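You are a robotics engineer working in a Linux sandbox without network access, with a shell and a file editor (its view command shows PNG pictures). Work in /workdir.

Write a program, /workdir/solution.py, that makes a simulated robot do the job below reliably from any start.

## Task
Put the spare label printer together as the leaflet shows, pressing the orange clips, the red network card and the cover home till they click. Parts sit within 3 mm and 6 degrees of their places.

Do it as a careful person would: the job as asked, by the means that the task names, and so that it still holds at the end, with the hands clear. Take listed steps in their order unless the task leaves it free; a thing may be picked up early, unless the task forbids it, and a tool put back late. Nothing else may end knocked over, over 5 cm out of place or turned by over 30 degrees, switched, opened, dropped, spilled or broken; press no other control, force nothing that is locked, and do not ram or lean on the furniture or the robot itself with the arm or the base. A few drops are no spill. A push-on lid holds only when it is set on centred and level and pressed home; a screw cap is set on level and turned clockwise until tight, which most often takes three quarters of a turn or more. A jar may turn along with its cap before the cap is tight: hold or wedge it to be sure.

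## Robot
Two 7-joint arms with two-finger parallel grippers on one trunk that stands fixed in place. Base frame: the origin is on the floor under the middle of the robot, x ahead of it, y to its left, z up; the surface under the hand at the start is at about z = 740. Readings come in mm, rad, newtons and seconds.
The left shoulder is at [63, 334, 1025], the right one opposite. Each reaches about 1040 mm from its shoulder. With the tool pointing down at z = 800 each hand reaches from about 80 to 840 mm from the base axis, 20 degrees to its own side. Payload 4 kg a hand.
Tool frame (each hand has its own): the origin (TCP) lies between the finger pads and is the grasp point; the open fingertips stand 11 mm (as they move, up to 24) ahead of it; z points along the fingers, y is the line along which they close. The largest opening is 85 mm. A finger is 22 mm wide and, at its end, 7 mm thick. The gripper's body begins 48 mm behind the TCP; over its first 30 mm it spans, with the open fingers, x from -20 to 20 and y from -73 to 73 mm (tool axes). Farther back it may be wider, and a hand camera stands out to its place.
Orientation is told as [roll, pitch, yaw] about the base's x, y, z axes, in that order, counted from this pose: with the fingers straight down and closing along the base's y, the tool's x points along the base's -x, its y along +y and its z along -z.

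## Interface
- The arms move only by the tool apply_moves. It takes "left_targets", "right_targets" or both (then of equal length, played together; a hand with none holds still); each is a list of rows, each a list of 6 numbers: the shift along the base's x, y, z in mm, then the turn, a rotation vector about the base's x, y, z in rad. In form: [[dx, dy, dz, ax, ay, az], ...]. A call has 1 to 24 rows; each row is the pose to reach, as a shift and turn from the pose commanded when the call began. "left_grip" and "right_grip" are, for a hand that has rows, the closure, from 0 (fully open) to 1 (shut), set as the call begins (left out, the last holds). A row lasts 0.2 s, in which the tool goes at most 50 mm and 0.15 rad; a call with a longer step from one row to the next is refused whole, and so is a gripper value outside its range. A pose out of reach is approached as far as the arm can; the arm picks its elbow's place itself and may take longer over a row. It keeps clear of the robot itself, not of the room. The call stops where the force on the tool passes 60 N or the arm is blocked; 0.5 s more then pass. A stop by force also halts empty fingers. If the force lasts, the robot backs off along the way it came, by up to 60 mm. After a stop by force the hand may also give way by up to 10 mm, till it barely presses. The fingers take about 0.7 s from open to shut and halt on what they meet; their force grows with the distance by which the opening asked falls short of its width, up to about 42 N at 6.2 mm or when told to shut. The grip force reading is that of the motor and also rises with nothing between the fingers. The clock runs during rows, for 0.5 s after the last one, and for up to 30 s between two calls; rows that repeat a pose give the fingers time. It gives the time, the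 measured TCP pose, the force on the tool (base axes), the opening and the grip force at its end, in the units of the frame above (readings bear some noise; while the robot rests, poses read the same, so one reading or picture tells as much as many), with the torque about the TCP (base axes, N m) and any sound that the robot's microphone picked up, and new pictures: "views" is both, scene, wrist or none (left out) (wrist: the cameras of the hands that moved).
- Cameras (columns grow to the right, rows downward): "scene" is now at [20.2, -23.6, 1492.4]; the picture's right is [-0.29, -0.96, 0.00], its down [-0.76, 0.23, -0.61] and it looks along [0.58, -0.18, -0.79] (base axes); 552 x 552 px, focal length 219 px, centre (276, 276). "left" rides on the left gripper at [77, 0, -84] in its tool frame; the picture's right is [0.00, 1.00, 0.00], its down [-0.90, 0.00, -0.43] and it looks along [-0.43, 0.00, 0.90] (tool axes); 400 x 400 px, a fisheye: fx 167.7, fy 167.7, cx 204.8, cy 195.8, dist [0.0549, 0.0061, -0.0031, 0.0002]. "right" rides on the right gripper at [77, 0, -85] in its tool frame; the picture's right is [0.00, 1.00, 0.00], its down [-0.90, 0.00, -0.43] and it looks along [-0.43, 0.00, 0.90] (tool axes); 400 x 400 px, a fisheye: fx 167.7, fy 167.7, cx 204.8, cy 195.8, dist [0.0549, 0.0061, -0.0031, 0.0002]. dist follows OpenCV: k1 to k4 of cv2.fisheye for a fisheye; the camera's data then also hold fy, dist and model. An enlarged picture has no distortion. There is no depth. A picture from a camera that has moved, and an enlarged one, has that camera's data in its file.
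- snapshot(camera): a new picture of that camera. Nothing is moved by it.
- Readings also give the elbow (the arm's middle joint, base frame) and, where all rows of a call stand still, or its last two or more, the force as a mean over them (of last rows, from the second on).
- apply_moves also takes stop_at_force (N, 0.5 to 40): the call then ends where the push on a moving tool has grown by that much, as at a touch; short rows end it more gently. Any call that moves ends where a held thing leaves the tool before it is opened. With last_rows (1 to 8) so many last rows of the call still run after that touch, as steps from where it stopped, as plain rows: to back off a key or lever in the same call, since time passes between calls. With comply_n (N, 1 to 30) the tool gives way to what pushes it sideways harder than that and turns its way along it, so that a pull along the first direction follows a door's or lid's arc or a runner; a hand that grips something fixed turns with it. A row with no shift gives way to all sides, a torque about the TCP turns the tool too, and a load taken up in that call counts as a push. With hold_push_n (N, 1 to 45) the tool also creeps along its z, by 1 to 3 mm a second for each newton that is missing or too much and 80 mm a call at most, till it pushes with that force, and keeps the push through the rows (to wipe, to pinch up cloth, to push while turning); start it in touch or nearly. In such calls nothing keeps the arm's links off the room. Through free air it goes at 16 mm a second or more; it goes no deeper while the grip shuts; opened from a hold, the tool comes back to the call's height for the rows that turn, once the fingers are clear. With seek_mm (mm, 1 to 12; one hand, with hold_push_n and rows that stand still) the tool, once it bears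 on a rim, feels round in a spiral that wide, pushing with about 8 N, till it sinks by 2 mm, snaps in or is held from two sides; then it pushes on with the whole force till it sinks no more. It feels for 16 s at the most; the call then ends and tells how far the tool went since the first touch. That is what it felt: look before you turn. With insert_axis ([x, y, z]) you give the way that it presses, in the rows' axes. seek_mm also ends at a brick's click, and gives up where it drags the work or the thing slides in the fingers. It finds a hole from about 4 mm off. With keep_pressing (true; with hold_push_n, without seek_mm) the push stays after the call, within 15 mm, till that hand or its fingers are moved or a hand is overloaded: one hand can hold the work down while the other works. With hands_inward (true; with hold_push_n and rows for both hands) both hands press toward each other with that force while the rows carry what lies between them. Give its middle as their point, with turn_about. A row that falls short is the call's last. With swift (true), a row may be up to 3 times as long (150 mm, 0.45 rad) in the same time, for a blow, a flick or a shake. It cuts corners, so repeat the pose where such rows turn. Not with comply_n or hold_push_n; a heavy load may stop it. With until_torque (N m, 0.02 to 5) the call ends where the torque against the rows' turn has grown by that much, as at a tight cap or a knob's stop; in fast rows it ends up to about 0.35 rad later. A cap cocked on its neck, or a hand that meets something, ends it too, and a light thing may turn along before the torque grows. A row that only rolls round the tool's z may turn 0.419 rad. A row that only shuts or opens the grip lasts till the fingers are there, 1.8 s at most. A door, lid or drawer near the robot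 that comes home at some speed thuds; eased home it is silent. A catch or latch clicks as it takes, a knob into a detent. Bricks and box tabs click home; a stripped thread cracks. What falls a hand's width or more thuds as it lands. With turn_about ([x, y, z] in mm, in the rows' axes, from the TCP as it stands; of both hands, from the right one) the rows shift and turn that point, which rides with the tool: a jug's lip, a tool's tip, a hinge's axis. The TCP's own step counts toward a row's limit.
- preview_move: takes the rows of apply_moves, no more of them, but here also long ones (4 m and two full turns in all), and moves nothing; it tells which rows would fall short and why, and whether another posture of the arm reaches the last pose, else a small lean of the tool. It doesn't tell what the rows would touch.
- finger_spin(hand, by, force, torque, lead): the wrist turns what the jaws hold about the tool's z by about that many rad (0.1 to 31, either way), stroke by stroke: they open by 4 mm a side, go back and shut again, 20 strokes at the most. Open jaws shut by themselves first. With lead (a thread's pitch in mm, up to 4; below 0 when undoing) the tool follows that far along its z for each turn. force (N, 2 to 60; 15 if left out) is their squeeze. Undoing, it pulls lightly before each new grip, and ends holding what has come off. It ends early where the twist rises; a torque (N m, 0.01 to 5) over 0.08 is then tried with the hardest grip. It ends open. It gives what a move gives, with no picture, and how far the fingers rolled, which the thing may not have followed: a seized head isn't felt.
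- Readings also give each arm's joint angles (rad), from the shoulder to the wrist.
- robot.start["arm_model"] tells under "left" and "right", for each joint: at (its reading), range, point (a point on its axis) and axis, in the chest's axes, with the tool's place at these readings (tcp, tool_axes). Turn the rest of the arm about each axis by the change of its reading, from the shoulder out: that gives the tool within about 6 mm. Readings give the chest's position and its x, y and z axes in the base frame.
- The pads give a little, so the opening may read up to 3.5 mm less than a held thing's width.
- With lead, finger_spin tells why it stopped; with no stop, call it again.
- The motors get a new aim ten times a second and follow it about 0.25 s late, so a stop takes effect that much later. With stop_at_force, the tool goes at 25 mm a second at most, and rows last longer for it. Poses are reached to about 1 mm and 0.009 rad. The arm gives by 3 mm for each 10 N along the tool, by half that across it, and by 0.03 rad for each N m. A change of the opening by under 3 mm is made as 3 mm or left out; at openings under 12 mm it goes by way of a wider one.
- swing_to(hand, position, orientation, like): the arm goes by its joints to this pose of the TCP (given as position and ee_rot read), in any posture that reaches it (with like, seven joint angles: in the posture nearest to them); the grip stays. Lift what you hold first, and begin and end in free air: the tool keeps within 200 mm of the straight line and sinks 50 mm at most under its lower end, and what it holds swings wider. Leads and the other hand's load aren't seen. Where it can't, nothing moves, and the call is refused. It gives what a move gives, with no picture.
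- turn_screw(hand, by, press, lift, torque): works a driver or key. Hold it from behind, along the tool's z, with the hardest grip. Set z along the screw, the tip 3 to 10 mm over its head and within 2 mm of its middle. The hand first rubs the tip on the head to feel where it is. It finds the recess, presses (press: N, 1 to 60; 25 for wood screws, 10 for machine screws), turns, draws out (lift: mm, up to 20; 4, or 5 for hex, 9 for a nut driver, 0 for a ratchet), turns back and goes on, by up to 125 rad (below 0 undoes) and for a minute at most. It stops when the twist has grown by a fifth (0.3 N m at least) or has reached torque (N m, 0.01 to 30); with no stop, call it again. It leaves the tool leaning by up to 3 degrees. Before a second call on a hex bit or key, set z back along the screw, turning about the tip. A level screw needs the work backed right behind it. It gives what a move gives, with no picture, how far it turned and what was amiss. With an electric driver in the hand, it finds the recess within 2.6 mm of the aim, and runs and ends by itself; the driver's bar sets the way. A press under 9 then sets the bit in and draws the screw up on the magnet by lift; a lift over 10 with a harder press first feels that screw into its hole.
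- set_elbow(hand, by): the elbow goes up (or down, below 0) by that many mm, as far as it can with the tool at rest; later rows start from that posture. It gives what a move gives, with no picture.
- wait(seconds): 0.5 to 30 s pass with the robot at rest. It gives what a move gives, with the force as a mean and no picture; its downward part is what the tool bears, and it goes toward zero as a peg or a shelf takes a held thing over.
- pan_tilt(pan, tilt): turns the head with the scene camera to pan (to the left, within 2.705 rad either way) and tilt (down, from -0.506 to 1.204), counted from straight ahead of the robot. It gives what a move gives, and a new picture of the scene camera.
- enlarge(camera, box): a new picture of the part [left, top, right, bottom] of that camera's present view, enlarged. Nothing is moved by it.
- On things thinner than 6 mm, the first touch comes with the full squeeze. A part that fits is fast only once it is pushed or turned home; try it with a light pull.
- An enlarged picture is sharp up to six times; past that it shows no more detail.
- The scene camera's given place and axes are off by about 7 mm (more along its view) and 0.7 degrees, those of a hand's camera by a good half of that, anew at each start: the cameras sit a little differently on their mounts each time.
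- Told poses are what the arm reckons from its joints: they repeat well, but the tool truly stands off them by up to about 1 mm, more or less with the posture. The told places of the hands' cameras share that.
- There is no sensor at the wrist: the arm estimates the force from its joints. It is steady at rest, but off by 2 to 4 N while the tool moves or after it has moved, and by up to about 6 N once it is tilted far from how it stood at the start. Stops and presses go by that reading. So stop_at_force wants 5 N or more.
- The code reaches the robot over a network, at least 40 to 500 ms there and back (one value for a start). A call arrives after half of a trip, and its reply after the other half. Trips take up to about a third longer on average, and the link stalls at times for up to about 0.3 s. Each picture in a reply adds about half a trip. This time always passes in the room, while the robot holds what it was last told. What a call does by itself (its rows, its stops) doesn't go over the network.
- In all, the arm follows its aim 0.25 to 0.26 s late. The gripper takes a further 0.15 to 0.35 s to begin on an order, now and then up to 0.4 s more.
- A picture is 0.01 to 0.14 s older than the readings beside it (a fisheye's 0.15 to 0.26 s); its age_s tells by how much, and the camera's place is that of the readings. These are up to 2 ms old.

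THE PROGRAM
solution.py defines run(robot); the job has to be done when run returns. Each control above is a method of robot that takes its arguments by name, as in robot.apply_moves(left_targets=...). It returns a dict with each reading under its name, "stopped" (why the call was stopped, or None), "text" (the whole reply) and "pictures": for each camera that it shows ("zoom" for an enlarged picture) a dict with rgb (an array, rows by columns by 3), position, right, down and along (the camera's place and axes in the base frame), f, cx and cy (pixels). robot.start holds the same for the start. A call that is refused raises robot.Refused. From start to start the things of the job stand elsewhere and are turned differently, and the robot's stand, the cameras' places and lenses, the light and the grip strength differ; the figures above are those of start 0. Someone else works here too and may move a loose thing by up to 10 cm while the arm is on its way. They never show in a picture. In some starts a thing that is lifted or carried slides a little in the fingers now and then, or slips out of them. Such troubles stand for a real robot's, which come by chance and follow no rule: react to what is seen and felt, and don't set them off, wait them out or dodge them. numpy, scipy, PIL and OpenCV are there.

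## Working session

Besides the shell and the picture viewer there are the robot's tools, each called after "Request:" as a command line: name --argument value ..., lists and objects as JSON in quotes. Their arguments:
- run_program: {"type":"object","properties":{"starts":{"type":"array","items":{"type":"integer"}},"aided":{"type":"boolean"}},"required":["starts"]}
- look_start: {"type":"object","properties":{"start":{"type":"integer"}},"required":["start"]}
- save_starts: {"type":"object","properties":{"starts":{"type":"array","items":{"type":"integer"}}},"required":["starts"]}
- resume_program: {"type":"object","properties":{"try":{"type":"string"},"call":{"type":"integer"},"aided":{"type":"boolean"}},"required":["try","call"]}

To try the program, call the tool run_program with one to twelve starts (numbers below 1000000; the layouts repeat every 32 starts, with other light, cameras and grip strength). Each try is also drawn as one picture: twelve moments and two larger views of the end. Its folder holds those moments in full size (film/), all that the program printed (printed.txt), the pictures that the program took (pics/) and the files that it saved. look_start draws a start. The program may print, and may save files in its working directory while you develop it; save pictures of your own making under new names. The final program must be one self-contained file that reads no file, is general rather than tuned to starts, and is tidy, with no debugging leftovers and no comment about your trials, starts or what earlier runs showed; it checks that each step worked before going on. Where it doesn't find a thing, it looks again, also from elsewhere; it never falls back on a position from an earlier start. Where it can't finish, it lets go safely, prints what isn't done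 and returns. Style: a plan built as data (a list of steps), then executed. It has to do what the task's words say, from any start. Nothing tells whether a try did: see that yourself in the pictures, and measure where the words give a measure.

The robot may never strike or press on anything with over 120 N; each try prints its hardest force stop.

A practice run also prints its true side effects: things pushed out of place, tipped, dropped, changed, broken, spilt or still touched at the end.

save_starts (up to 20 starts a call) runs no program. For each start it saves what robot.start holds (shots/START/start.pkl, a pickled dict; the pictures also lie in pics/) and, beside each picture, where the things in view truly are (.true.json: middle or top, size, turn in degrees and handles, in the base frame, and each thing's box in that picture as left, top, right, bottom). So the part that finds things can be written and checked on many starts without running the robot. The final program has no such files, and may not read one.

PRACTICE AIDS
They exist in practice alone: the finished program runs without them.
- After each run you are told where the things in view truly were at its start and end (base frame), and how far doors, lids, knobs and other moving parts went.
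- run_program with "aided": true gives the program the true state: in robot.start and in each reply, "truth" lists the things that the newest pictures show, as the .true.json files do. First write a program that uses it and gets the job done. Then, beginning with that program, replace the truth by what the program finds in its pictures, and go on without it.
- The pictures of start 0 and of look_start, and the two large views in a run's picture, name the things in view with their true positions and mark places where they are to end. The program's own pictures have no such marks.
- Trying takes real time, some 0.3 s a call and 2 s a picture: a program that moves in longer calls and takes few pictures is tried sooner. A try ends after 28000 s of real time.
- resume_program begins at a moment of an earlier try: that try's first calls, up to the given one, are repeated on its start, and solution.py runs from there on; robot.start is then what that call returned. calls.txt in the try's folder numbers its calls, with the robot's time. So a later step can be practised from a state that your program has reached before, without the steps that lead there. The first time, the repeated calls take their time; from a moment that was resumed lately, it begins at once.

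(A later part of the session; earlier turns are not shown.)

View /tmp/m.png

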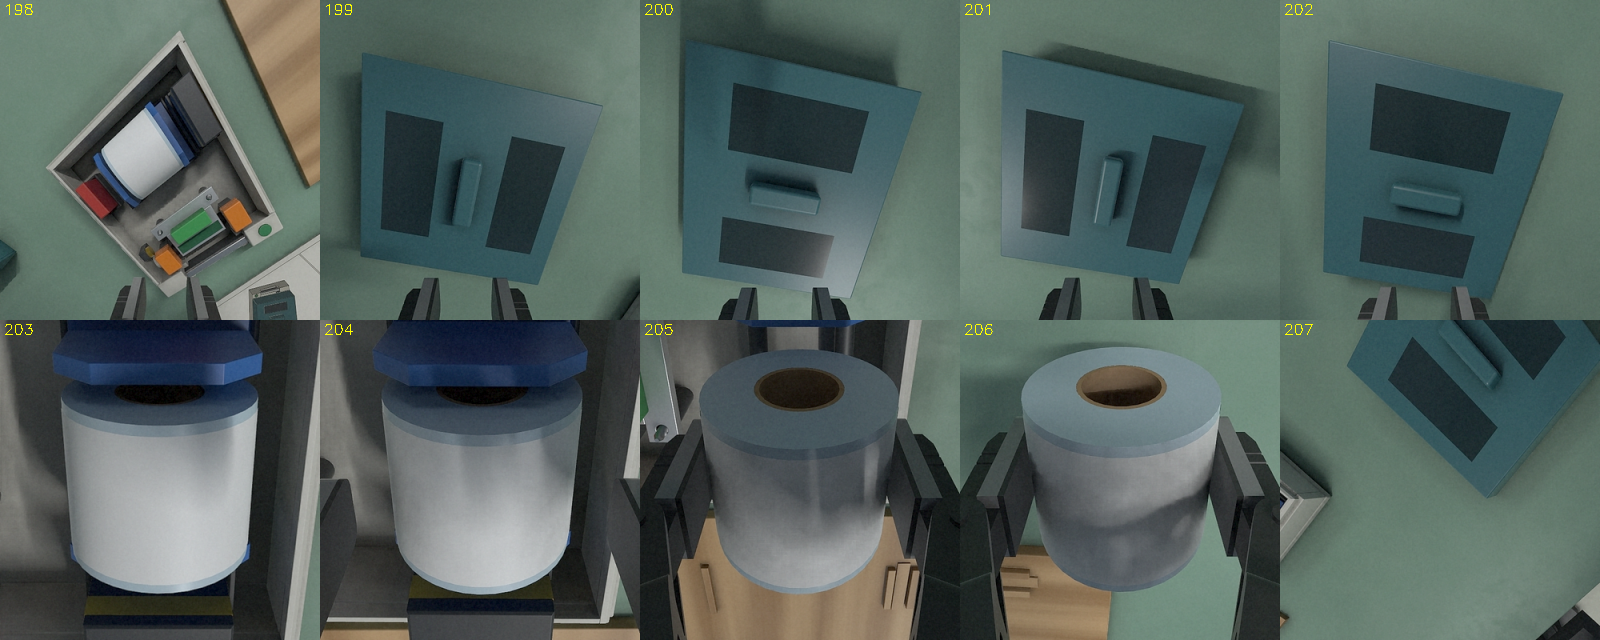

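```bash
cd /workdir; cp solution.py /tmp/final_042_keep.py; cat > solution.py <<'E'
import numpy as np
def run(robot):
    s = robot.start
    print(s.get("text"))
    r = robot.snapshot(camera="scene")
    for t in r.get("truth", []) or []:
        print(t)
E
cat src/e_plan.py
```

```text
# ---------------------------------------------------------------------------
# Choosing grasps, places and routes
# ---------------------------------------------------------------------------
BACK_OFF = 70.0
CRUISE = BENCH + 78
LEAST_ROOM = 0.7
STEEPEST = 62.0
RELAY_COST = 8.0
# For a part in a tight spot: by how many degrees and mm the shutting fingers may turn and push it, the least first
SKEWS = sorted(itertools.product(range(-36, 37, 12), range(-12, 13, 6)), key=lambda s: abs(s[0]) + 2.5 * abs(s[1]))

# tool: the tool's pose in the part's frame; skew: how it is off from that until the fingers have squared the part;
# openings: for coming in to take it, and for letting it go
Move = namedtuple("Move", "cost arm tool skew width openings goal")


def clearance(shape, frame, cloud, limit=10.0):
    """The room between a shape and the cloud or the bench, up to a limit."""
    corners = carry(frame, shape.corners)
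    near = cloud
    for axis in (2, 0, 1):
        near = near[np.abs(near[:, axis] - corners[:, axis].min() - np.ptp(corners[:, axis]) / 2)
                    < np.ptp(corners[:, axis]) / 2 + limit]
    near = carry(inv(frame), near)
    near = near[np.all((near > shape.low - limit) & (near < shape.high + limit), axis=1)]
    return min(shape.distance(near).min(initial=limit), corners[:, 2].min() - BENCH)


def backed(tool, distance=BACK_OFF):
    return tool @ pose((0, 0, -distance))


@functools.lru_cache(maxsize=None)
def grasps_of(name):
    """The ways to take a part: tool poses in its frame, widths, the middles of the pads' contact, and costs."""
    kind, rows = KINDS[name], []
    for axis, spans in kind.grips:
        width, closing = spans[axis][1] - spans[axis][0], np.eye(3)[axis]
        face = np.array(list(itertools.product(*(
            [np.mean(span)] if i == axis else np.arange(span[0] + 0.5, span[1]) for i, span in enumerate(spans)))))
        for angle in range(0, 360, 15):
            along = rot(np.radians(angle) * closing) @ np.eye(3)[axis - 1]
            turn = np.c_[np.cross(closing, along), closing, along]
            across, middle, depth = (face @ turn).T
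            for bite, offset in itertools.product(np.r_[4:16, 16:43:2], range(-16, 17, 4)):
                tip, side = depth.min() + bite, across.mean() + offset
                touched = face[(np.abs(across - side) < 11) & (depth < tip) & (depth > tip - 37)]
                if len(touched) > 40:
                    tool = pose(turn @ [side, middle[0], tip - fingertip(width)], turn)
                    cost = 250 / len(touched) + 0.03 * abs(offset) + 0.04 * max(bite - 22, 0)
                    rows += [(tool @ pose(rotation=flip), width, touched.mean(0), cost) for flip in HALF_TURN]
    return [np.array(column) for column in zip(*rows)]


def finger_room(tool, width, own, others, slacks):
    """The best (room, opening) for fingers that come and go along the tool and rise with the part."""
    closed = hand_shape(round(width))
    most = min(clearance(closed, tool, others), 6)
    if most <= LEAST_ROOM:
        return most, width
    best, both = (0.0, width), np.vstack([own, others])
    for slack in slacks:
        opening = min(round(width + 2 * slack), round(FULL_OPENING))
        room = min(most, 0.8 * slack)
        for distance in (0, 12, 28, 48, BACK_OFF):
            if room > max(best[0], LEAST_ROOM):
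                room = min(room, clearance(hand_shape(opening), backed(tool, distance), both))
        best = max(best, (room, opening))
    for rise in (15, 40, BACK_OFF):
        if best[0] > LEAST_ROOM:
            best = min(best, (clearance(closed, shifted(tool, rise * UP), others), best[1]))
    return best


def handiness(arm, tools):
    """The cost of working at these tool poses; infinite where the arm can't come in and lift."""
    raised = tools.copy()
    raised[:, 2, 3] += BACK_OFF
    ease = np.min([arm.ease(frames) for frames in (tools, backed(tools), raised)], axis=0)
    return np.where(ease > 0, 3 * np.maximum(0.3 - ease, 0), np.inf)


def stance(kind, frames, per_degree=0.02, steepest=STEEPEST):
    """For part poses by grasps: the cost of the hand's lean, of its nearness to the bench, and of the lever."""
    tools, widths, centres, _ = grasps_of(kind.name)
    levers, heights = centres - kind.shape.middle, np.einsum("fi,gij->fgj", frames[:, 2], tools)
    lean = np.degrees(np.arccos(np.clip(-heights[..., 2], -1, 1)))
    lever = np.sqrt(np.maximum((levers ** 2).sum(1) - (frames[:, 2, :3] @ levers.T) ** 2, 0))
    room = heights[..., 3] - BENCH
    for width in np.unique(widths):
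        corners = hand_shape(round(width)).corners
        room[:, widths == width] += [(row @ corners.T).min(1) for row in heights[:, widths == width, :3]]
    cost = per_degree * lean + 0.05 * lever + 4 / np.clip(room, 0.1, 6) - 4 / 6
    return np.where((lean < steepest) & (room > 1.2), cost, np.inf)


def best_move(arm, thing, goals, goal_costs, others, failed, fitting=False, skew=(0, 0)):
    """The best way for an arm to carry a thing to one of the goal poses, or None; failed tool poses are shunned."""
    tools, widths, _, costs = grasps_of(thing.kind.name)
    slacks = np.add((12, 9, 7) if skew[0] else (9, 6, 3.5), abs(skew[1]))
    skew = pose(skew[1] * Y, rot_z(skew[0]))
    takes = thing.frame @ tools @ skew
    costs = costs + stance(thing.kind, thing.frame[None])[0]
    for tool in failed:
        costs += 4 * (np.abs(takes - tool)[:, :3] < [0.2, 0.2, 0.2, 6]).all((1, 2))
    usable = np.flatnonzero(np.isfinite(costs))
    costs[usable] += handiness(arm, takes[usable])
    _, firsts, alike = np.unique(goals[:, 2].round(3), axis=0, return_index=True, return_inverse=True)
    put_costs = stance(thing.kind, goals[firsts], *(0.1, 20) * fitting)
    bounds = costs + np.min([row + goal_costs[alike.ravel() == i].min() for i, row in enumerate(put_costs)], axis=0)
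    points, best = cloud_of([Thing(thing.kind, np.eye(4))]), Move(np.inf, *[None] * 6)
    close = others[np.linalg.norm(others - thing.middle, axis=1) < thing.shape.radius + 45]
    for index in np.argsort(bounds)[:2500]:
        if bounds[index] + 1 >= best.cost:
            break
        tool, take, width, taking = tools[index], takes[index], widths[index], None
        if clearance(hand_shape(round(width)), take, close, 1) <= LEAST_ROOM:
            continue
        totals = costs[index] + put_costs[alike.ravel(), index] + goal_costs + handiness(arm, goals @ tool)
        for choice in np.argsort(totals)[:3]:
            cost, goal = totals[choice], goals[choice]
            if cost + 1 >= best.cost or (taking and taking[0] <= LEAST_ROOM):
                break
            room, release = finger_room(goal @ tool, width, carry(goal, points), others, (5, 2.5))
            cost += 2 / room if room > LEAST_ROOM else np.inf
            if cost + 0.5 < best.cost:
                taking = taking or finger_room(take, width, carry(thing.frame, points), others, slacks)
                cost += 3 / taking[0] if taking[0] > LEAST_ROOM else np.inf
                if cost < best.cost:
                    best = Move(cost, arm, tool, skew, width, (taking[1], release), goal)
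    return best if best.arm else None


def best_drag(arm, thing, others, failed):
    """How the shut fingers can draw a hemmed-in thing into the open, as (tool pose on its top, shift), or None."""
    points = cloud_of([thing])
    top = points[points[:, 2] > points[:, 2].max() - 1].mean(0) + fingertip(0) * UP
    others = others[np.linalg.norm(others - thing.middle, axis=1) < thing.shape.radius + 180]
    walls = others[others[:, 2] > points[:, 2].min() + 2]
    if not len(walls) or any(np.linalg.norm(tool[:3, 3] - top) < 5 for tool in failed):
        return None
    tree, start = cKDTree(walls), carry(inv(thing.frame), walls)

    def freedom(shift):
        return np.minimum(tree.query(points[::5] + shift)[0], 25).mean()

    def room(shift):
        return thing.shape.distance(start - shift @ thing.frame[:3, :3]).min()

    def in_reach(tool, shift):
        return all(np.isfinite(handiness(arm, shifted(tool, share * shift)[None])[0])
                   and clearance(hand_shape(0), shifted(tool, share * shift), others) > 1.5 for share in (0, 0.5, 1))

    shifts = [length * rot_z(bearing) @ X for length in (10, 20, 35) for bearing in range(0, 360, 20)]
    needed = min(room(0 * X), 0) - 0.5
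    for shift in sorted(shifts, key=lambda shift: 0.02 * np.linalg.norm(shift) - freedom(shift)):
        if freedom(shift) > freedom(0 * X) + 1 and all(room(share * shift) > needed for share in np.arange(1, 9) / 8):
            for yaw in range(0, 360, 30):
                tool = pose(top, rot_z(yaw) @ HAND_DOWN)
                if in_reach(tool, shift):
                    return tool, shift
    return None


def within_reach(arm, tool):
    """The pose, drawn toward the shoulder if it is too far."""
    wrist = backed(tool, arm.lengths[2])[:3, 3] - arm.shoulder
    spare = np.sqrt(max((0.99 * arm.lengths[:2].sum()) ** 2 - wrist[2] ** 2, 0)) - np.linalg.norm(wrist[:2])
    return shifted(tool, unit(wrist * [1, 1, 0]) * min(spare, 0))


def route(arm, target, cloud, load=None):
    """Poses that lead to the target, over and round what stands on the bench; load is (shape, pose in the tool)."""
    bodies = [(hand_shape(round(arm.opening)), np.eye(4))] + [load] * (load is not None)

    def room(tool):
        return min(clearance(shape, tool @ place, cloud, 15) for shape, place in bodies)

    def raised(tool, extra, inward):
        rise = max(CRUISE + extra - min(lowest(shape, tool @ place) for shape, place in bodies), 0)
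        return within_reach(arm, shifted(tool, rise * UP + inward * unit((arm.shoulder - tool[:3, 3]) * [1, 1, 0])))

    needed = min(room(arm.tool), max(room(target), 0), 14) - 1
    for inward, extra in itertools.product((0, 60, 140), (0, 30, 60, 110)):
        start, end = raised(arm.tool, extra, 0), raised(target, extra, 0)
        middle = arm.arc(raised(start, extra, inward), raised(end, extra, inward))
        path = [start, raised(start, extra, inward), *(raised(tool, extra, 0) for tool in middle), end, target]
        if all(room(between(a, b, share)) > needed for a, b in zip([arm.tool] + path, path)
               for share in np.linspace(1, 0, int(gap(a, b)[0] / 30) + 1, endpoint=False)):
            return path
    raise Trouble("there is no free way for the hand")


@functools.lru_cache(maxsize=None)
def ways_on(name):
    """Each way to set a part down, as: its pose when let go and once at rest, grasps to go on with, and their costs.

    The costs are those of all the moves that remain until the part is held upright.
    """
    kind = KINDS[name]
    tools, _, _, costs = grasps_of(name)
    ups = [*kind.rests, *kind.leans] + [-up for up in kind.rests if up[2] == 0 and len(kind.turns) > 1]
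    downs = np.array([resting(kind.shape, upright(np.array(up)), (0, 0), BENCH) for up in ups])
    rests = np.array([laid_flat(kind, frame, BENCH) for frame in downs])
    putting, taking = stance(kind, downs), costs + stance(kind, rests)
    onward = fitting = stance(kind, pose((0, 0, BENCH + 40))[None], 0.1, 20)[0]
    for _ in range(3):
        onward = np.minimum(fitting, RELAY_COST + (putting + (taking + onward).min(1, keepdims=True)).min(0))
    ways = []
    for down, rest, totals in zip(downs, rests, taking + onward):
        order = np.argsort(totals)[:max(np.isfinite(totals).sum(), 1)]
        chosen = order[np.unique(tools[order, :3, :3].round(2) + 0.0, axis=0, return_index=True)[1]]
        ways.append((down, rest, tools[chosen], totals[chosen]))
    return ways


def resting_goals(thing, area, cloud, arm):
    """Free poses in which to leave a thing for this arm to go on with, and their costs."""
    inland = cv2.erode(area.astype(np.uint8), np.ones((45, 45), np.uint8), borderValue=0)
    places = AREA_LOW + CELL * 10 * np.argwhere(inland[::10, ::10])
    room = cKDTree(cloud[:, :2]).query(places)[0] - thing.shape.radius
    places, room = places[room > 15], room[room > 15]
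    if not len(places):
        raise Trouble("the bench has no free place")
    costs = (np.linalg.norm(places - thing.middle[:2], axis=1) / 500 + 40 / np.minimum(room, 90)
             + (np.linalg.norm(places - arm.shoulder[:2], axis=1) / 120 - 4) ** 2)
    chosen = np.argsort(costs)[:20]
    spots = np.array([pose(np.r_[places[i], 0], rot_z(yaw)) for i in chosen for yaw in range(0, 360, 30)])
    goals, totals = [], []
    for down, rest, tools, onward in ways_on(thing.kind.name):
        handy = handiness(arm, (spots[:, None] @ rest @ tools).reshape(-1, 4, 4)).reshape(len(spots), -1)
        repeats = sum(np.einsum("gij,ij->g", (spots @ rest)[:, :3, :3], left[:3, :3]) > 2.8
                      for left in thing.left_poses + [thing.frame])
        goals.append(spots @ down)
        totals.append(np.repeat(costs[chosen], 12) + np.minimum((handy + onward).min(1), 60) + RELAY_COST * repeats)
    return np.vstack(goals), np.hstack(totals)
```

Request:
resume_program --try "043_start61" --call 749 --aided true

```text
start 61: the program ran to its end; ended at 1393 s after 1 calls; force stops 0; side effects: spare cover is still touched; picture: runs/044_start61/film.png
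truly, at the start (base frame, mm): spare printer base middle [648.0, -308.0, 767.0], turned 88.0 degrees; platen roller middle [535.0, -66.0, 757.0], turned -5.0 degrees; print head middle [410.0, -195.0, 751.0], turned 82.0 degrees; peel bar middle [429.0, -52.0, 754.0], turned -69.0 degrees; narrow label roll middle [709.0, -82.0, 777.0], turned -5.0 degrees; roll guide middle [816.0, 138.0, 767.0], turned -155.0 degrees; roll guide middle [537.0, 109.0, 767.0], turned 4.0 degrees; battery pack middle [299.0, -438.0, 768.0], turned -86.0 degrees; bearing clip middle [449.0, -371.0, 748.0], turned 5.0 degrees; bearing clip middle [537.0, -452.0, 748.0], turned 130.0 degrees; network card middle [668.0, 102.0, 746.0], turned 135.0 degrees; spare printer cover middle [622.0, -640.0, 771.0], turned -129.0 degrees; parts board middle [635.0, -76.0, 746.0], turned -95.0 degrees; thumb nut middle [573.0, 178.0, 748.0], turned 90.0 degrees; thumb nut middle [515.0, 178.0, 748.0], turned 90.0 degrees; thumb nut middle [573.0, 238.0, 748.0], turned 90.0 degrees
truly, at the end (base frame, mm): spare printer base middle [648.0, -308.0, 767.0], turned 88.0 degrees; platen roller middle [703.0, -312.0, 772.0], turned 178.0 degrees; print head middle [686.0, -308.0, 791.0], turned 88.0 degrees; peel bar middle [741.0, -311.0, 766.0], turned -92.0 degrees; narrow label roll middle [599.0, -306.0, 792.0], turned -2.0 degrees; roll guide middle [600.0, -269.0, 779.0], turned 88.0 degrees; roll guide middle [598.0, -342.0, 779.0], turned -92.0 degrees; battery pack middle [601.0, -243.0, 780.0], turned 88.0 degrees; bearing clip middle [704.0, -263.0, 789.0], turned 88.0 degrees; bearing clip middle [701.0, -355.0, 789.0], turned 88.0 degrees; network card middle [596.0, -368.0, 778.0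], turned 88.0 degrees; spare printer cover middle [622.0, -640.0, 821.0], turned -129.0 degrees; thumb nut middle [515.0, 238.0, 748.0], turned 90.0 degrees; guide rail middle [640.0, 355.0, 756.0], turned 0.0 degrees; thumb nut middle [573.0, 238.0, 748.0], turned 90.0 degrees; guide rail middle [640.0, 303.0, 756.0], turned 0.0 degrees
56]
right_elbow: [352.0, -510.0, 1268.9]
right joints allow a turn about the tool's z of: [4.887, -1.92]
chest position: [-0.0, 0.0, 1024.7]
chest axes: [[1.0, 0.0, 0.0], [0.0, 1.0, 0.0], [0.0, 0.0, 1.0]]
head pan, tilt: [-0.319, 0.871]
{'name': 'spare printer base', 'centre': [648.0, -308.0, 767.0], 'size': [168.0, 208.0, 55.0], 'yaw': 88.0, 'tilt': 0, 'foot_top_z': [740.0, 795.0]}
{'name': 'platen roller', 'centre': [703.0, -312.0, 772.0], 'size': [18.0, 18.0, 125.0], 'yaw': 178.0, 'tilt': 90, 'foot_top_z': [761.0, 783.0]}
{'name': 'print head', 'centre': [686.0, -308.0, 791.0], 'size': [82.0, 50.0, 22.0], 'yaw': 88.0, 'tilt': 1, 'foot_top_z': [780.0, 803.0]}
{'name': 'peel bar', 'centre': [741.0, -311.0, 766.0], 'size': [88.0, 10.0, 28.0], 'yaw': -92.0, 'tilt': 0, 'foot_top_z': [752.0, 780.0]}
{'name': 'narrow label roll', 'centre': [599.0, -306.0, 792.0], 'size': [58.0, 58.0, 52.0], 'yaw': -2.0, 'tilt': 90, 'foot_top_z': [762.0, 821.0]}
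{'name': 'roll guide', 'centre': [600.0, -269.0, 779.0], 'size': [16.0, 60.0, 54.0], 'yaw': 88.0, 'tilt': 0, 'foot_top_z': [752.0, 806.0]}
{'name': 'roll guide', 'centre': [598.0, -342.0, 779.0], 'size': [16.0, 60.0, 54.0], 'yaw': -92.0, 'tilt': 0, 'foot_top_z': [752.0, 806.0]}
{'name': 'battery pack', 'centre': [601.0, -243.0, 780.0], 'size': [18.0, 50.0, 56.0], 'yaw': 88.0, 'tilt': 0, 'foot_top_z': [752.0, 808.0]}
{'name': 'bearing clip', 'centre': [704.0, -263.0, 789.0], 'size': [20.0, 29.0, 17.0], 'yaw': 88.0, 'tilt': 0, 'foot_top_z': [780.0, 797.0]}
{'name': 'bearing clip', 'centre': [701.0, -355.0, 789.0], 'size': [20.0, 29.0, 17.0], 'yaw': 88.0, 'tilt': 0, 'foot_top_z': [780.0, 797.0]}
{'name': 'network card', 'centre': [596.0, -368.0, 778.0], 'size': [12.0, 36.0, 52.0], 'yaw': 88.0, 'tilt': 0, 'foot_top_z': [752.0, 804.0]}
{'name': 'spare printer cover', 'centre': [622.0, -640.0, 821.0], 'size': [168.0, 183.0, 63.0], 'yaw': -129.0, 'tilt': 0, 'foot_top_z': [790.0, 853.0]}
{'name': 'thumb nut', 'centre': [515.0, 238.0, 748.0], 'size': [27.0, 27.0, 16.0], 'yaw': 90.0, 'tilt': 0, 'foot_top_z': [740.0, 756.0]}
{'name': 'guide rail', 'centre': [640.0, 355.0, 756.0], 'size': [330.0, 21.0, 32.0], 'yaw': 0.0, 'tilt': 0, 'foot_top_z': [740.0, 772.0]}
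{'name': 'thumb nut', 'centre': [573.0, 238.0, 748.0], 'size': [27.0, 27.0, 16.0], 'yaw': 90.0, 'tilt': 0, 'foot_top_z': [740.0, 756.0]}
{'name': 'guide rail', 'centre': [640.0, 303.0, 756.0], 'size': [330.0, 21.0, 32.0], 'yaw': 0.0, 'tilt': 0, 'foot_top_z': [740.0, 772.0]}
```

```bash
cd /workdir; cat > solution.py <<'E'
def run(robot):
    s = robot.start
    print(s["right_position"], s["right_ee_rot"], s["right_wrist_force"], s.get("stopped"))
    r = robot.snapshot(camera="scene")
    for t in r.get("truth", []) or []:
        if "printer" in t["name"] or "roll" in t["name"]:
            print(t)
E
```

```text
(no output)
```

Request:
resume_program --try "043_start61" --call 752 --aided true

```text
start 61: the program ran to its end; ended at 1398 s after 1 calls; force stops 0; side effects: spare cover is still touched; picture: runs/045_start61/film.png
truly, at the start (base frame, mm): spare printer base middle [648.0, -308.0, 767.0], turned 88.0 degrees; platen roller middle [535.0, -66.0, 757.0], turned -5.0 degrees; print head middle [410.0, -195.0, 751.0], turned 82.0 degrees; peel bar middle [429.0, -52.0, 754.0], turned -69.0 degrees; narrow label roll middle [709.0, -82.0, 777.0], turned -5.0 degrees; roll guide middle [816.0, 138.0, 767.0], turned -155.0 degrees; roll guide middle [537.0, 109.0, 767.0], turned 4.0 degrees; battery pack middle [299.0, -438.0, 768.0], turned -86.0 degrees; bearing clip middle [449.0, -371.0, 748.0], turned 5.0 degrees; bearing clip middle [537.0, -452.0, 748.0], turned 130.0 degrees; network card middle [668.0, 102.0, 746.0], turned 135.0 degrees; spare printer cover middle [622.0, -640.0, 771.0], turned -129.0 degrees; parts board middle [635.0, -76.0, 746.0], turned -95.0 degrees; thumb nut middle [573.0, 178.0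, 748.0], turned 90.0 degrees; thumb nut middle [515.0, 178.0, 748.0], turned 90.0 degrees; thumb nut middle [573.0, 238.0, 748.0], turned 90.0 degrees
truly, at the end (base frame, mm): spare printer base middle [648.0, -308.0, 767.0], turned 88.0 degrees; platen roller middle [703.0, -312.0, 772.0], turned 178.0 degrees; print head middle [686.0, -308.0, 791.0], turned 88.0 degrees; peel bar middle [741.0, -311.0, 766.0], turned -92.0 degrees; narrow label roll middle [599.0, -306.0, 792.0], turned -2.0 degrees; roll guide middle [600.0, -269.0, 779.0], turned 88.0 degrees; roll guide middle [598.0, -342.0, 779.0], turned -92.0 degrees; battery pack middle [601.0, -243.0, 780.0], turned 88.0 degrees; bearing clip middle [704.0, -263.0, 789.0], turned 88.0 degrees; spare printer cover middle [633.0, -382.0, 857.0], turned -92.0 degrees; leaflet middle [919.0, -320.0, 873.0], turned -90.0 degrees; parts board middle [635.0, -76.0, 746.0], turned -95.0 degrees; thumb nut middle [515.0, 238.0, 748.0], turned 90.0 degrees; guide rail middle [640.0, 355.0, 756.0], turned 0.0 degrees; thumb nut middle [573.0, 238.0, 748.0], turned 90.0 degrees; guide rail middle [640.0, 303.0, 756.0], turned 0.0 degrees
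[633.9, -380.6, 901.4] [0.002, -0.007, -1.602] [-0.5, -1.1, 2.7] None
{'name': 'spare printer base', 'centre': [648.0, -308.0, 767.0], 'size': [168.0, 208.0, 55.0], 'yaw': 88.0, 'tilt': 0, 'foot_top_z': [740.0, 795.0]}
{'name': 'narrow label roll', 'centre': [599.0, -306.0, 792.0], 'size': [58.0, 58.0, 52.0], 'yaw': -2.0, 'tilt': 90, 'foot_top_z': [762.0, 821.0]}
{'name': 'roll guide', 'centre': [600.0, -269.0, 779.0], 'size': [16.0, 60.0, 54.0], 'yaw': 88.0, 'tilt': 0, 'foot_top_z': [752.0, 806.0]}
{'name': 'roll guide', 'centre': [598.0, -342.0, 779.0], 'size': [16.0, 60.0, 54.0], 'yaw': -92.0, 'tilt': 0, 'foot_top_z': [752.0, 806.0]}
{'name': 'spare printer cover', 'centre': [633.0, -382.0, 857.0], 'size': [168.0, 183.0, 63.0], 'yaw': -92.0, 'tilt': 0, 'foot_top_z': [826.0, 889.0]}
```

Request:
resume_program --try "043_start61" --call 757 --aided true

```text
start 61: the program ran to its end; ended at 1404 s after 1 calls; force stops 0; side effects: spare cover is still touched; picture: runs/046_start61/film.png
truly, at the start (base frame, mm): spare printer base middle [648.0, -308.0, 767.0], turned 88.0 degrees; platen roller middle [535.0, -66.0, 757.0], turned -5.0 degrees; print head middle [410.0, -195.0, 751.0], turned 82.0 degrees; peel bar middle [429.0, -52.0, 754.0], turned -69.0 degrees; narrow label roll middle [709.0, -82.0, 777.0], turned -5.0 degrees; roll guide middle [816.0, 138.0, 767.0], turned -155.0 degrees; roll guide middle [537.0, 109.0, 767.0], turned 4.0 degrees; battery pack middle [299.0, -438.0, 768.0], turned -86.0 degrees; bearing clip middle [449.0, -371.0, 748.0], turned 5.0 degrees; bearing clip middle [537.0, -452.0, 748.0], turned 130.0 degrees; network card middle [668.0, 102.0, 746.0], turned 135.0 degrees; spare printer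 cover middle [622.0, -640.0, 771.0], turned -129.0 degrees; parts board middle [635.0, -76.0, 746.0], turned -95.0 degrees; thumb nut middle [573.0, 178.0, 748.0], turned 90.0 degrees; thumb nut middle [515.0, 178.0, 748.0], turned 90.0 degrees; thumb nut middle [573.0, 238.0, 748.0], turned 90.0 degrees
truly, at the end (base frame, mm): spare printer base middle [648.0, -308.0, 767.0], turned 88.0 degrees; platen roller middle [703.0, -312.0, 772.0], turned 178.0 degrees; print head middle [686.0, -308.0, 791.0], turned 88.0 degrees; peel bar middle [741.0, -311.0, 766.0], turned -92.0 degrees; narrow label roll middle [599.0, -306.0, 792.0], turned -2.0 degrees; roll guide middle [600.0, -269.0, 779.0], turned 88.0 degrees; roll guide middle [598.0, -342.0, 779.0], turned -92.0 degrees; battery pack middle [601.0, -243.0, 780.0], turned 88.0 degrees; bearing clip middle [704.0, -263.0, 789.0], turned 88.0 degrees; spare printer cover middle [631.0, -375.0, 854.0], turned -92.0 degrees; leaflet middle [919.0, -320.0, 873.0], turned -90.0 degrees; parts board middle [635.0, -76.0, 746.0], turned -95.0 degrees; thumb nut middle [515.0, 238.0, 748.0], turned 90.0 degrees; guide rail middle [640.0, 355.0, 756.0], turned 0.0 degrees; thumb nut middle [573.0, 238.0, 748.0], turned 90.0 degrees; guide rail middle [640.0, 303.0, 756.0], turned 0.0 degrees
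[632.4, -374.3, 898.5] [-0.014, 0.005, -1.604] [1.6, -1.2, -0.4] None
{'name': 'spare printer base', 'centre': [648.0, -308.0, 767.0], 'size': [168.0, 208.0, 55.0], 'yaw': 88.0, 'tilt': 0, 'foot_top_z': [740.0, 795.0]}
{'name': 'narrow label roll', 'centre': [599.0, -306.0, 792.0], 'size': [58.0, 58.0, 52.0], 'yaw': -2.0, 'tilt': 90, 'foot_top_z': [762.0, 821.0]}
{'name': 'roll guide', 'centre': [600.0, -269.0, 779.0], 'size': [16.0, 60.0, 54.0], 'yaw': 88.0, 'tilt': 0, 'foot_top_z': [752.0, 806.0]}
{'name': 'roll guide', 'centre': [598.0, -342.0, 779.0], 'size': [16.0, 60.0, 54.0], 'yaw': -92.0, 'tilt': 0, 'foot_top_z': [752.0, 806.0]}
{'name': 'spare printer cover', 'centre': [631.0, -375.0, 854.0], 'size': [168.0, 183.0, 63.0], 'yaw': -92.0, 'tilt': 1, 'foot_top_z': [821.0, 888.0]}
```

```bash
cd /workdir; cat src/d_arm.py
```

```text
# ---------------------------------------------------------------------------
# One arm with its gripper and camera
# ---------------------------------------------------------------------------
FULL_OPENING = 85.0
ROW_MM, ROW_RAD = 45.0, 0.14
# How far (rad) an arm may swing out to its own side, where the furniture stands, and in toward the robot's neck
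MOST_OUTWARD, MOST_INWARD = 1.05, 1.45


class Trouble(Exception):
    """A step went wrong; the message says what was seen or felt."""


class Arm:
    def __init__(self, robot, side):
        self.robot, self.side = robot, side
        self.reading = robot.start
        self.sounds, self.moved = "", False
        self.mount = np.eye(4)
        self.wide_picture = robot.start["pictures"][side]
        self.bench, self.load = None, None
        self.camera_on_tool = inv(self.tool) @ View(self.wide_picture).told
        model = robot.start["arm_model"][side]
        points = np.array(model["point"] + [model["tcp"]]) + robot.start["chest position"]
        self.shoulder = np.r_[points[0, :2], points[1, 2]]
        self.lengths = np.linalg.norm(np.diff(points[[1, 3, 5, 7]], axis=0), axis=1)
        self.limits = np.array(model["range"])
        self.signs, turned = np.zeros(7), np.eye(3)
        for joint, (axis, angle) in enumerate(zip(np.array(model["axis"]), model["at"])):
            self.signs[joint] = np.sign((turned.T @ axis)[1 if joint % 2 else 2])
            turned = rot(axis * angle) @ turned
        self.tool_at_zero = turned.T @ self.tool[:3, :3]

    # -- readings ----------------------------------------------------------
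    @property
    def tool(self):
        turn = Rotation.from_euler("xyz", self.reading[self.side + "_ee_rot"]).as_matrix()
        return pose(self.reading[self.side + "_position"], turn @ HAND_DOWN)

    @property
    def opening(self):
        return self.reading[self.side + "_opening"]

    def call(self, control, **arguments):
        self.reading, self.moved = getattr(self.robot, control)(**arguments), control != "wait"
        self.sounds += str(self.reading.get("heard", ""))
        if "left the tool" in (self.reading["stopped"] or "") and self.load:
            raise Trouble(f"the {self.load.thing.kind.name} slipped out of the fingers")
        return self.reading["stopped"]

    # -- reach ---------------------------------------------------------------
    def posture(self, tools):
        """Joint angles, elbow up, for an array of tool poses; NaN where the wrist is too far."""
        upper, fore, hand = self.lengths
        wrist = tools[:, :3, 3] - hand * tools[:, :3, 2] - self.shoulder
        span = np.linalg.norm(wrist, axis=1)
        with np.errstate(invalid="ignore"):
            elbow = np.arccos((span ** 2 - upper ** 2 - fore ** 2) / (2 * upper * fore))
        swing = np.arctan2(wrist[:, 1], wrist[:, 0])
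        lean = np.arccos(wrist[:, 2] / span) - np.arctan2(fore * np.sin(elbow), upper + fore * np.cos(elbow))
        forearm = Rotation.from_euler("ZY", np.c_[swing, np.nan_to_num(lean + elbow)]).as_matrix()
        rest = forearm.transpose(0, 2, 1) @ tools[:, :3, :3] @ self.tool_at_zero.T
        return self.signs * np.c_[swing, lean, 0 * swing, elbow, np.arctan2(rest[:, 1, 2], rest[:, 0, 2]),
                                  np.arccos(np.clip(rest[:, 2, 2], -1, 1)), np.arctan2(rest[:, 2, 1], -rest[:, 2, 0])]

    def ease(self, tools):
        """How far (rad) the joints stay inside their comfortable range; negative out of reach."""
        joints = self.posture(np.reshape(tools, (-1, 4, 4)))
        room = np.minimum(joints - self.limits[:, 0], self.limits[:, 1] - joints) - [0, 0.2, 0, 0.15, 1.2, 0.1, 0.25]
        room[:, 0] = np.minimum(joints[:, 0] + MOST_OUTWARD, MOST_INWARD - joints[:, 0])
        room[:, 5] = np.minimum(room[:, 5], np.abs(joints[:, 5]) - 0.15)
        return np.nan_to_num(room.min(1), nan=-1.0)

    def polar(self, tool):
        """A pose as bearing, radius and height about the shoulder, the hand's lean, and its spin."""
        offset = tool[:3, 3] - self.shoulder
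        bearing = heading(offset)
        local = rot_z(-bearing) @ tool[:3, :3]
        axis = np.cross(-UP, local[:, 2])
        lean = unit(axis) * np.arctan2(np.linalg.norm(axis), -local[2, 2])
        spin = heading(rot(-lean) @ local[:, 0])
        joint = np.degrees(self.posture(tool[None])[0, 6] * self.signs[6])
        if abs(spin + joint) > 180:
            spin -= 360 * np.sign(spin + joint)
        return np.r_[bearing, np.hypot(*offset[:2]), tool[2, 3], lean[:2], spin]

    def from_polar(self, numbers):
        bearing, radius, height, lean_x, lean_y, spin = numbers
        turn = rot_z(bearing) @ rot([lean_x, lean_y, 0]) @ rot_z(spin + 180) @ HAND_DOWN
        return pose(rot_z(bearing) @ [radius, 0, height] + self.shoulder * [1, 1, 0], turn)

    def arc(self, start, end):
        """Poses from start to end round the shoulder, the wrist turning the way that its stops allow."""
        a, b = self.polar(start), self.polar(end)
        length = np.abs(b - a) @ [0.2, 0.02, 0.02, 7, 7, 0.13]
        return [self.from_polar(a + (b - a) * share) for share in np.linspace(0, 1, int(length) + 3)[1:]]

    # -- moves -----------------------------------------------------------------
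    def follow(self, path, step=ROW_MM, turn=ROW_RAD, rest=1, **options):
        """Move the tool through the poses; gives the reason if it was stopped."""
        poses = [self.tool]
        for target in path:
            start = poses[-1]
            distance, angle = gap(start, target)
            count = max(1, int(np.ceil(max(distance / step, np.radians(angle) / turn))))
            poses += [between(start, target, (i + 1) / count) for i in range(count)]
        poses += [poses[-1]] * rest
        for first in range(0, len(poses) - 1, 24):
            origin = poses[first]
            rows = [np.r_[p[:3, 3] - origin[:3, 3], rotvec(p[:3, :3] @ origin[:3, :3].T)].tolist()
                    for p in poses[first + 1:first + 25]]
            stopped = self.call("apply_moves", **{self.side + "_targets": rows}, **options)
            if stopped:
                return stopped
        return None

    def swing(self, tool):
        angles = Rotation.from_matrix(tool[:3, :3] @ HAND_DOWN).as_euler("xyz")
        return self.call("swing_to", hand=self.side, position=tool[:3, 3].tolist(), orientation=angles.tolist(),
                         like=self.posture(tool[None])[0].tolist())

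    def raise_elbow(self):
        if abs(self.reading[self.side + "_joint angles"][2]) > 0.3:
            self.call("set_elbow", hand=self.side, by=300)

    def set_fingers(self, opening):
        closure = float(np.clip(1 - opening / FULL_OPENING, 0, 1))
        return self.call("apply_moves", **{self.side + "_targets": [[0.0] * 6], self.side + "_grip": closure})

    def press(self, force, **options):
        """Push straight down with this force."""
        return self.call("apply_moves", **{self.side + "_targets": [[0.0] * 6] * 12},
                         hold_push_n=force, insert_axis=[0, 0, -1], **options)

    # -- camera ----------------------------------------------------------------
    def enlarge(self, frame_box):
        """An enlarged picture, taken at rest; the camera's place is reckoned from the tool's."""
        if self.moved:
            self.call("wait", seconds=0.5)
        reply = self.robot.enlarge(camera=self.side, box=list(map(float, frame_box)))
        self.sounds += str(reply.get("heard", ""))
        view = View(reply["pictures"]["zoom"], self.mount)
        view.told[:3, 3] = carry(self.tool, self.camera_on_tool[:3, 3])
        view.tool, view.bench = self.tool, self.bench
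        view.screens = [(hand_shape(round(self.opening), False), self.tool)]
        return view

    def pixels_of(self, points, tool=None):
        """Where points fall in the camera's wide picture, with the tool here or at the given pose."""
        camera = (self.tool if tool is None else tool) @ self.camera_on_tool @ self.mount
        return View(self.wide_picture).pixels(carry(inv(camera), points))

    def close_up(self, points, margin=6):
        """An enlarged picture that holds the points."""
        pixels = self.pixels_of(points)
        low = np.clip(pixels.min(0) - margin, 35, 310)
        high = np.clip(pixels.max(0) + margin, low + 30, 350)
        return self.enlarge([*low, *high])
```

```bash
cd /workdir; cat > solution.py <<'E'
def run(robot):
    s = robot.start
    print(s["text"][:900])
    r = robot.wait(seconds=1)
    print(r["right_position"], r["right_ee_rot"], r["right_wrist_force"], r.get("stopped"))
E
```

```text
(no output)
```

Request:
resume_program --try "043_start61" --call 753

```text
start 61: the program ran to its end; ended at 1401 s after 1 calls; force stops 0; side effects: spare cover is still touched; picture: runs/047_start61/film.png
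truly, at the start (base frame, mm): spare printer base middle [648.0, -308.0, 767.0], turned 88.0 degrees; platen roller middle [535.0, -66.0, 757.0], turned -5.0 degrees; print head middle [410.0, -195.0, 751.0], turned 82.0 degrees; peel bar middle [429.0, -52.0, 754.0], turned -69.0 degrees; narrow label roll middle [709.0, -82.0, 777.0], turned -5.0 degrees; roll guide middle [816.0, 138.0, 767.0], turned -155.0 degrees; roll guide middle [537.0, 109.0, 767.0], turned 4.0 degrees; battery pack middle [299.0, -438.0, 768.0], turned -86.0 degrees; bearing clip middle [449.0, -371.0, 748.0], turned 5.0 degrees; bearing clip middle [537.0, -452.0, 748.0], turned 130.0 degrees; network card middle [668.0, 102.0, 746.0], turned 135.0 degrees; spare printer cover middle [622.0, -640.0, 771.0], turned -129.0 degrees; parts board middle [635.0, -76.0, 746.0], turned -95.0 degrees; thumb nut middle [573.0, 178.0, 748.0], turned 90.0 degrees; thumb nut middle [515.0, 178.0, 748.0], turned 90.0 degrees; thumb nut middle [573.0, 238.0, 748.0], turned 90.0 degrees
truly, at the end (base frame, mm): spare printer base middle [648.0, -308.0, 767.0], turned 88.0 degrees; platen roller middle [703.0, -312.0, 772.0], turned 178.0 degrees; print head middle [686.0, -308.0, 791.0], turned 88.0 degrees; peel bar middle [741.0, -311.0, 766.0], turned -92.0 degrees; narrow label roll middle [599.0, -306.0, 792.0], turned -2.0 degrees; roll guide middle [600.0, -269.0, 779.0], turned 88.0 degrees; roll guide middle [598.0, -342.0, 779.0], turned -92.0 degrees; battery pack middle [601.0, -243.0, 780.0], turned 88.0 degrees; bearing clip middle [704.0, -263.0, 789.0], turned 88.0 degrees; spare printer cover middle [631.0, -375.0, 855.0], turned -92.0 degrees; leaflet middle [919.0, -320.0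, 873.0], turned -90.0 degrees; parts board middle [635.0, -76.0, 746.0], turned -95.0 degrees; thumb nut middle [515.0, 238.0, 748.0], turned 90.0 degrees; guide rail middle [640.0, 355.0, 756.0], turned 0.0 degrees; thumb nut middle [573.0, 238.0, 748.0], turned 90.0 degrees; guide rail middle [640.0, 303.0, 756.0], turned 0.0 degrees
t: 1399.6
left_position: [434.2, 396.0, 1049.8]
left_ee_rot: [-0.003, 0.002, -2.967]
left_wrist_force: [0.8, 0.4, 0.6]
left_mean force: [0.7, 0.33, 0.67]
left_moment: [-0.05, -0.01, -0.08]
left_opening: 85.2
left_grasp_force: 0.1
left_joint angles: [-0.141, 0.178, 0.042, 1.648, -0.005, 1.312, 0.009]
left_elbow: [133.9, 346.1, 1439.1]
right_position: [632.4, -374.2, 898.3]
right_ee_rot: [-0.014, 0.005, -1.604]
right_wrist_force: [1.7, -1.3, -0.5]
right_mean force: [1.42, -1.25, -0.32]
right_moment: [0.2, 0.17, -0.05]
right_opening: 16.0
right_grasp_force: 40.9
right_joint angles: [-0.209, 0.777, -0.253, 1.208, 0.183, 1.194, 1.494]
right_elbow: [345.7, -395.9, 1326.0]
right joints allow a turn about the tool's z of: [5.236, -1.92]
chest position: [-0.0, 0.0, 1024.7]
chest axes: [[1.0, 0.0, 0.0], [0.0, 1.0, 0.0], [0.0, 0.0, 1.0]]
head pan, tilt: [-0.319, 0.871]
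[632.4, -374.3, 898.5] [-0.014, 0.005, -1.604] [1.6, -1.3, -0.4] None
```

Request:
resume_program --try "043_start61" --call 758

```text
start 61: the program ran to its end; ended at 1410 s after 1 calls; force stops 0; side effects: spare cover is still touched; picture: runs/048_start61/film.png
truly, at the start (base frame, mm): spare printer base middle [648.0, -308.0, 767.0], turned 88.0 degrees; platen roller middle [535.0, -66.0, 757.0], turned -5.0 degrees; print head middle [410.0, -195.0, 751.0], turned 82.0 degrees; peel bar middle [429.0, -52.0, 754.0], turned -69.0 degrees; narrow label roll middle [709.0, -82.0, 777.0], turned -5.0 degrees; roll guide middle [816.0, 138.0, 767.0], turned -155.0 degrees; roll guide middle [537.0, 109.0, 767.0], turned 4.0 degrees; battery pack middle [299.0, -438.0, 768.0], turned -86.0 degrees; bearing clip middle [449.0, -371.0, 748.0], turned 5.0 degrees; bearing clip middle [537.0, -452.0, 748.0], turned 130.0 degrees; network card middle [668.0, 102.0, 746.0], turned 135.0 degrees; spare printer cover middle [622.0, -640.0, 771.0], turned -129.0 degrees; parts board middle [635.0, -76.0, 746.0], turned -95.0 degrees; thumb nut middle [573.0, 178.0, 748.0], turned 90.0 degrees; thumb nut middle [515.0, 178.0, 748.0], turned 90.0 degrees; thumb nut middle [573.0, 238.0, 748.0], turned 90.0 degrees
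truly, at the end (base frame, mm): spare printer base middle [648.0, -308.0, 767.0], turned 88.0 degrees; print head middle [686.0, -308.0, 791.0], turned 88.0 degrees; peel bar middle [741.0, -311.0, 766.0], turned -92.0 degrees; narrow label roll middle [599.0, -306.0, 792.0], turned -2.0 degrees; roll guide middle [600.0, -269.0, 779.0], turned 88.0 degrees; roll guide middle [598.0, -342.0, 779.0], turned -92.0 degrees; battery pack middle [601.0, -243.0, 780.0], turned 88.0 degrees; bearing clip middle [704.0, -263.0, 789.0], turned 88.0 degrees; bearing clip middle [701.0, -355.0, 789.0], turned 88.0 degrees; network card middle [596.0, -368.0, 778.0], turned 88.0 degrees; spare printer cover middle [468.0, -606.0, 815.0], turned 180.0 degrees; thumb nut middle [515.0, 238.0, 748.0], turned 90.0 degrees; guide rail middle [640.0, 355.0, 756.0], turned 0.0 degrees; thumb nut middle [573.0, 238.0, 748.0], turned 90.0 degrees; guide rail middle [640.0, 303.0, 756.0], turned 0.0 degrees; thumb nut middle [515.0, 178.0, 748.0], turned 90.0 degrees
t: 1408.5
left_position: [434.2, 396.1, 1049.8]
left_ee_rot: [-0.003, 0.002, -2.967]
left_wrist_force: [-0.5, -0.7, 0.4]
left_moment: [0.13, -0.21, -0.04]
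left_opening: 85.2
left_grasp_force: 0.0
left_joint angles: [-0.141, 0.178, 0.042, 1.648, -0.005, 1.312, 0.009]
left_elbow: [134.0, 346.0, 1439.1]
right_position: [469.5, -605.4, 858.2]
right_ee_rot: [-0.003, 0.0, 3.135]
right_wrist_force: [-0.4, -0.6, 0.4]
right_moment: [0.18, 0.03, -0.12]
right_opening: 16.0
right_grasp_force: 40.7
right_joint angles: [-0.504, 0.632, 0.145, 1.618, -0.113, 0.902, 0.686]
right_elbow: [276.0, -455.0, 1363.9]
right joints allow a turn about the tool's z of: [4.538, -3.316]
chest position: [-0.0, 0.0, 1024.7]
chest axes: [[1.0, 0.0, 0.0], [0.0, 1.0, 0.0], [0.0, 0.0, 1.0]]
head pan, tilt: [-0.319, 0.871]
[469.7, -605.5, 858.5] [-0.003, 0.0, 3.135] [-0.4, -0.6, 0.3] None
```

```bash
cd /workdir; cat dev/note.py dev/mk.sh dev/final.sh dev/log2.sh; cp -r src /tmp/src_bak10; cat > solution.py <<'E'
def run(robot):
    s = robot.start
    print(s["right_position"], s["right_ee_rot"], s["right_wrist_force"], s.get("stopped"))
E
```

```text
import pickle as _pickle, time as _time, builtins as _builtins
_cases, _metas, _truths = [0], [], []
def note(what, thing, score, frame, axes=None):
    if thing is None: return print('     ', what)
    ref = thing.frame if axes is None or what.startswith('load') else axes
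    R = (ref if axes is None else axes)[:3, :3]
    d = R.T @ (carry(frame, thing.shape.middle) - carry(ref, thing.shape.middle))
    if thing.kind.name == 'roll' or what in ('down',): d = carry(frame, thing.shape.middle) - carry(ref, thing.shape.middle)
    a = np.degrees(R.T @ rotvec(frame[:3, :3] @ ref[:3, :3].T))
    print(f"  {_cases[0]:3d} {what} {thing.kind.name} {score:.2f} d {np.round(d, 1).tolist()} a {np.round(a, 1).tolist()}")


_enlarge0 = Arm.enlarge
def _enlarge(self, frame_box):
    view = _enlarge0(self, frame_box)
    view.serial = len(_metas)
    _metas.append(dict(serial=view.serial, told=view.told, f=view.focal, centre=view.centre, tool=view.tool, opening=self.opening, side=self.side, truth=_truths[-1]))
    return view
Arm.enlarge = _enlarge


def _recorded(name):
    plain = getattr(Bench, name)
    def method(self, *args):
        state = lambda: [(t.kind.name, t.frame.copy(), t.seated and t.seated.label) for t in self.things]
        index = lambda t: self.things.index(t)
        pack = lambda a: ('thing', index(a)) if isinstance(a, Thing) else ('views', [v.serial for v in a]) if isinstance(a, list) else ('plain', a)
        load = self.arm.load and (index(self.arm.load.thing), self.arm.load.place, self.arm.load.width)
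        _cases[0] += 1
        first = len(_metas)
        case = dict(n=_cases[0], fn=name, args=[pack(a) for a in args], before=state(), load=load, mount=self.arm.mount, round=[v.serial for v in self.round_views], error=None)
        try:
            return plain(self, *args)
        except Trouble as e:
            case['error'] = str(e)
            raise
        finally:
            case.update(after=state(), views=_metas[first:], bench=self.arm.bench, mount_after=self.arm.mount)
            if name == 'survey':
                case.update(clutter=self.clutter.astype(np.float32), area=self.area)
                print(f'  {_cases[0]:3d} survey:', [(t.kind.name, np.round(t.middle).astype(int).tolist(), np.round(t.frame[2, :3], 2).tolist()) for t in self.things if t.kind.name in args[:1] and not t.seated], len(self.things), len(self.clutter))
            with open('cases.pkl', 'ab') as f: _pickle.dump(case, f)
    setattr(Bench, name, method)
for _name in ('survey', 'sight', 'sight_base', 'sight_load', 'inspect'): _recorded(_name)


class _Spy:
    def __init__(self, robot): self._robot = robot; self.real = 0.0
    def __getattr__(self, name):
        value = getattr(self._robot, name)
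        if name in ('start', 'Refused') or not callable(value): return value
        def call(**k):
            t0 = _time.time(); reply = value(**k); self.real += _time.time() - t0
            if name == 'enlarge': _truths.append(reply.get('truth'))
            elif reply.get('heard') or (reply.get('stopped') and 'stop_at_force' not in k): print('      !', name, reply.get('t'), reply.get('heard'), reply.get('stopped'))
            return reply
        return call


_run0 = run
def run(robot):
    lines, show, spy = [], _builtins.print, _Spy(robot)
    t0 = _time.time()
    with open('log.txt', 'w') as log:
        def tee(*a):
            text = ' '.join(map(str, a))
            log.write(text + '\n'); log.flush()
            if not text.startswith('  ') and ' direct ' not in text and ' via ' not in text and 'on purpose' not in text: lines.append(text[:130])
            if len(lines) > MAX_TROUBLES: lines.append('(cut)'); raise SystemExit
        _builtins.print = tee
        try:
            _run0(spy)
        except SystemExit:
            pass
        finally:
            _builtins.print = show
            print('\n'.join(lines[-8:]), f'[{_time.time() - t0:.0f} s real, {spy.real:.0f} in calls]')
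MAX_TROUBLES = 7
#!/bin/bash
cd /workdir; cat src/*.py "$@" > solution.py; python3 -c "import ast;ast.parse(open('/workdir/solution.py').read())"
#!/bin/bash
# the program without the development notes
cd /workdir; cat src/*.py | grep -v '^ *note(' | grep -v '^ *if [a-z]*: print(' > ${1:-solution.py}; python3 -c "import ast;ast.parse(open('${1:-solution.py}').read())"
#!/bin/bash
# the course of a run, without the single looks
cut -c1-${2:-170} /workdir/runs/$1/log.txt | awk '
/ round base | base base | calibrate /{ next }
/ load /{ if ($7>0.45) next }
/ sight /{ if ($4>0.5) next }
/ check /{ if ($5>0.5) next }
/ audit /{ if ($5>0.45) next }
/  find /{ if (t && $4>0.12) f=f" "$3":"$4; next }
/ survey:/{ t=1; sub(/survey:/,"survey" f); f="" }
/on purpose| down |apply_moves.*snap None/{ next }
{ sub(/ 0.00 d /," d "); gsub(/ +/," "); gsub(/, /,","); gsub(/-0\.0,/,"0,"); gsub(/0\.0,/,"0,"); print }'
```

Request:
resume_program --try "043_start61" --call 857

```text
start 61: the program ran to its end; ended at 1564 s after 0 calls; force stops 0; side effects: none; picture: runs/049_start61/film.png
truly, at the start (base frame, mm): spare printer base middle [648.0, -308.0, 767.0], turned 88.0 degrees; platen roller middle [535.0, -66.0, 757.0], turned -5.0 degrees; print head middle [410.0, -195.0, 751.0], turned 82.0 degrees; peel bar middle [429.0, -52.0, 754.0], turned -69.0 degrees; narrow label roll middle [709.0, -82.0, 777.0], turned -5.0 degrees; roll guide middle [816.0, 138.0, 767.0], turned -155.0 degrees; roll guide middle [537.0, 109.0, 767.0], turned 4.0 degrees; battery pack middle [299.0, -438.0, 768.0], turned -86.0 degrees; bearing clip middle [449.0, -371.0, 748.0], turned 5.0 degrees; bearing clip middle [537.0, -452.0, 748.0], turned 130.0 degrees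; network card middle [668.0, 102.0, 746.0], turned 135.0 degrees; spare printer cover middle [622.0, -640.0, 771.0], turned -129.0 degrees; parts board middle [635.0, -76.0, 746.0], turned -95.0 degrees; thumb nut middle [573.0, 178.0, 748.0], turned 90.0 degrees; thumb nut middle [515.0, 178.0, 748.0], turned 90.0 degrees; thumb nut middle [573.0, 238.0, 748.0], turned 90.0 degrees
truly, at the end (base frame, mm): spare printer base middle [648.0, -308.0, 767.0], turned 88.0 degrees; platen roller middle [703.0, -312.0, 772.0], turned 178.0 degrees; print head middle [686.0, -308.0, 791.0], turned 88.0 degrees; peel bar middle [741.0, -311.0, 766.0], turned -92.0 degrees; narrow label roll middle [599.0, -306.0, 792.0], turned -2.0 degrees; roll guide middle [600.0, -269.0, 779.0], turned 88.0 degrees; roll guide middle [598.0, -342.0, 779.0], turned -92.0 degrees; battery pack middle [601.0, -243.0, 780.0], turned 88.0 degrees; bearing clip middle [704.0, -263.0, 789.0], turned 88.0 degrees; bearing clip middle [701.0, -355.0, 789.0], turned 88.0 degrees; network card middle [596.0, -368.0, 778.0], turned 88.0 degrees; spare printer cover middle [468.0, -611.0, 771.0], turned 180.0 degrees; thumb nut middle [515.0, 238.0, 748.0], turned 90.0 degrees; guide rail middle [640.0, 355.0, 756.0], turned 0.0 degrees; thumb nut middle [573.0, 238.0, 748.0], turned 90.0 degrees; guide rail middle [640.0, 303.0, 756.0], turned 0.0 degrees
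[473.3, -635.1, 919.6] [-0.007, -0.004, -1.381] [0.8, -0.6, 0.7] None
```

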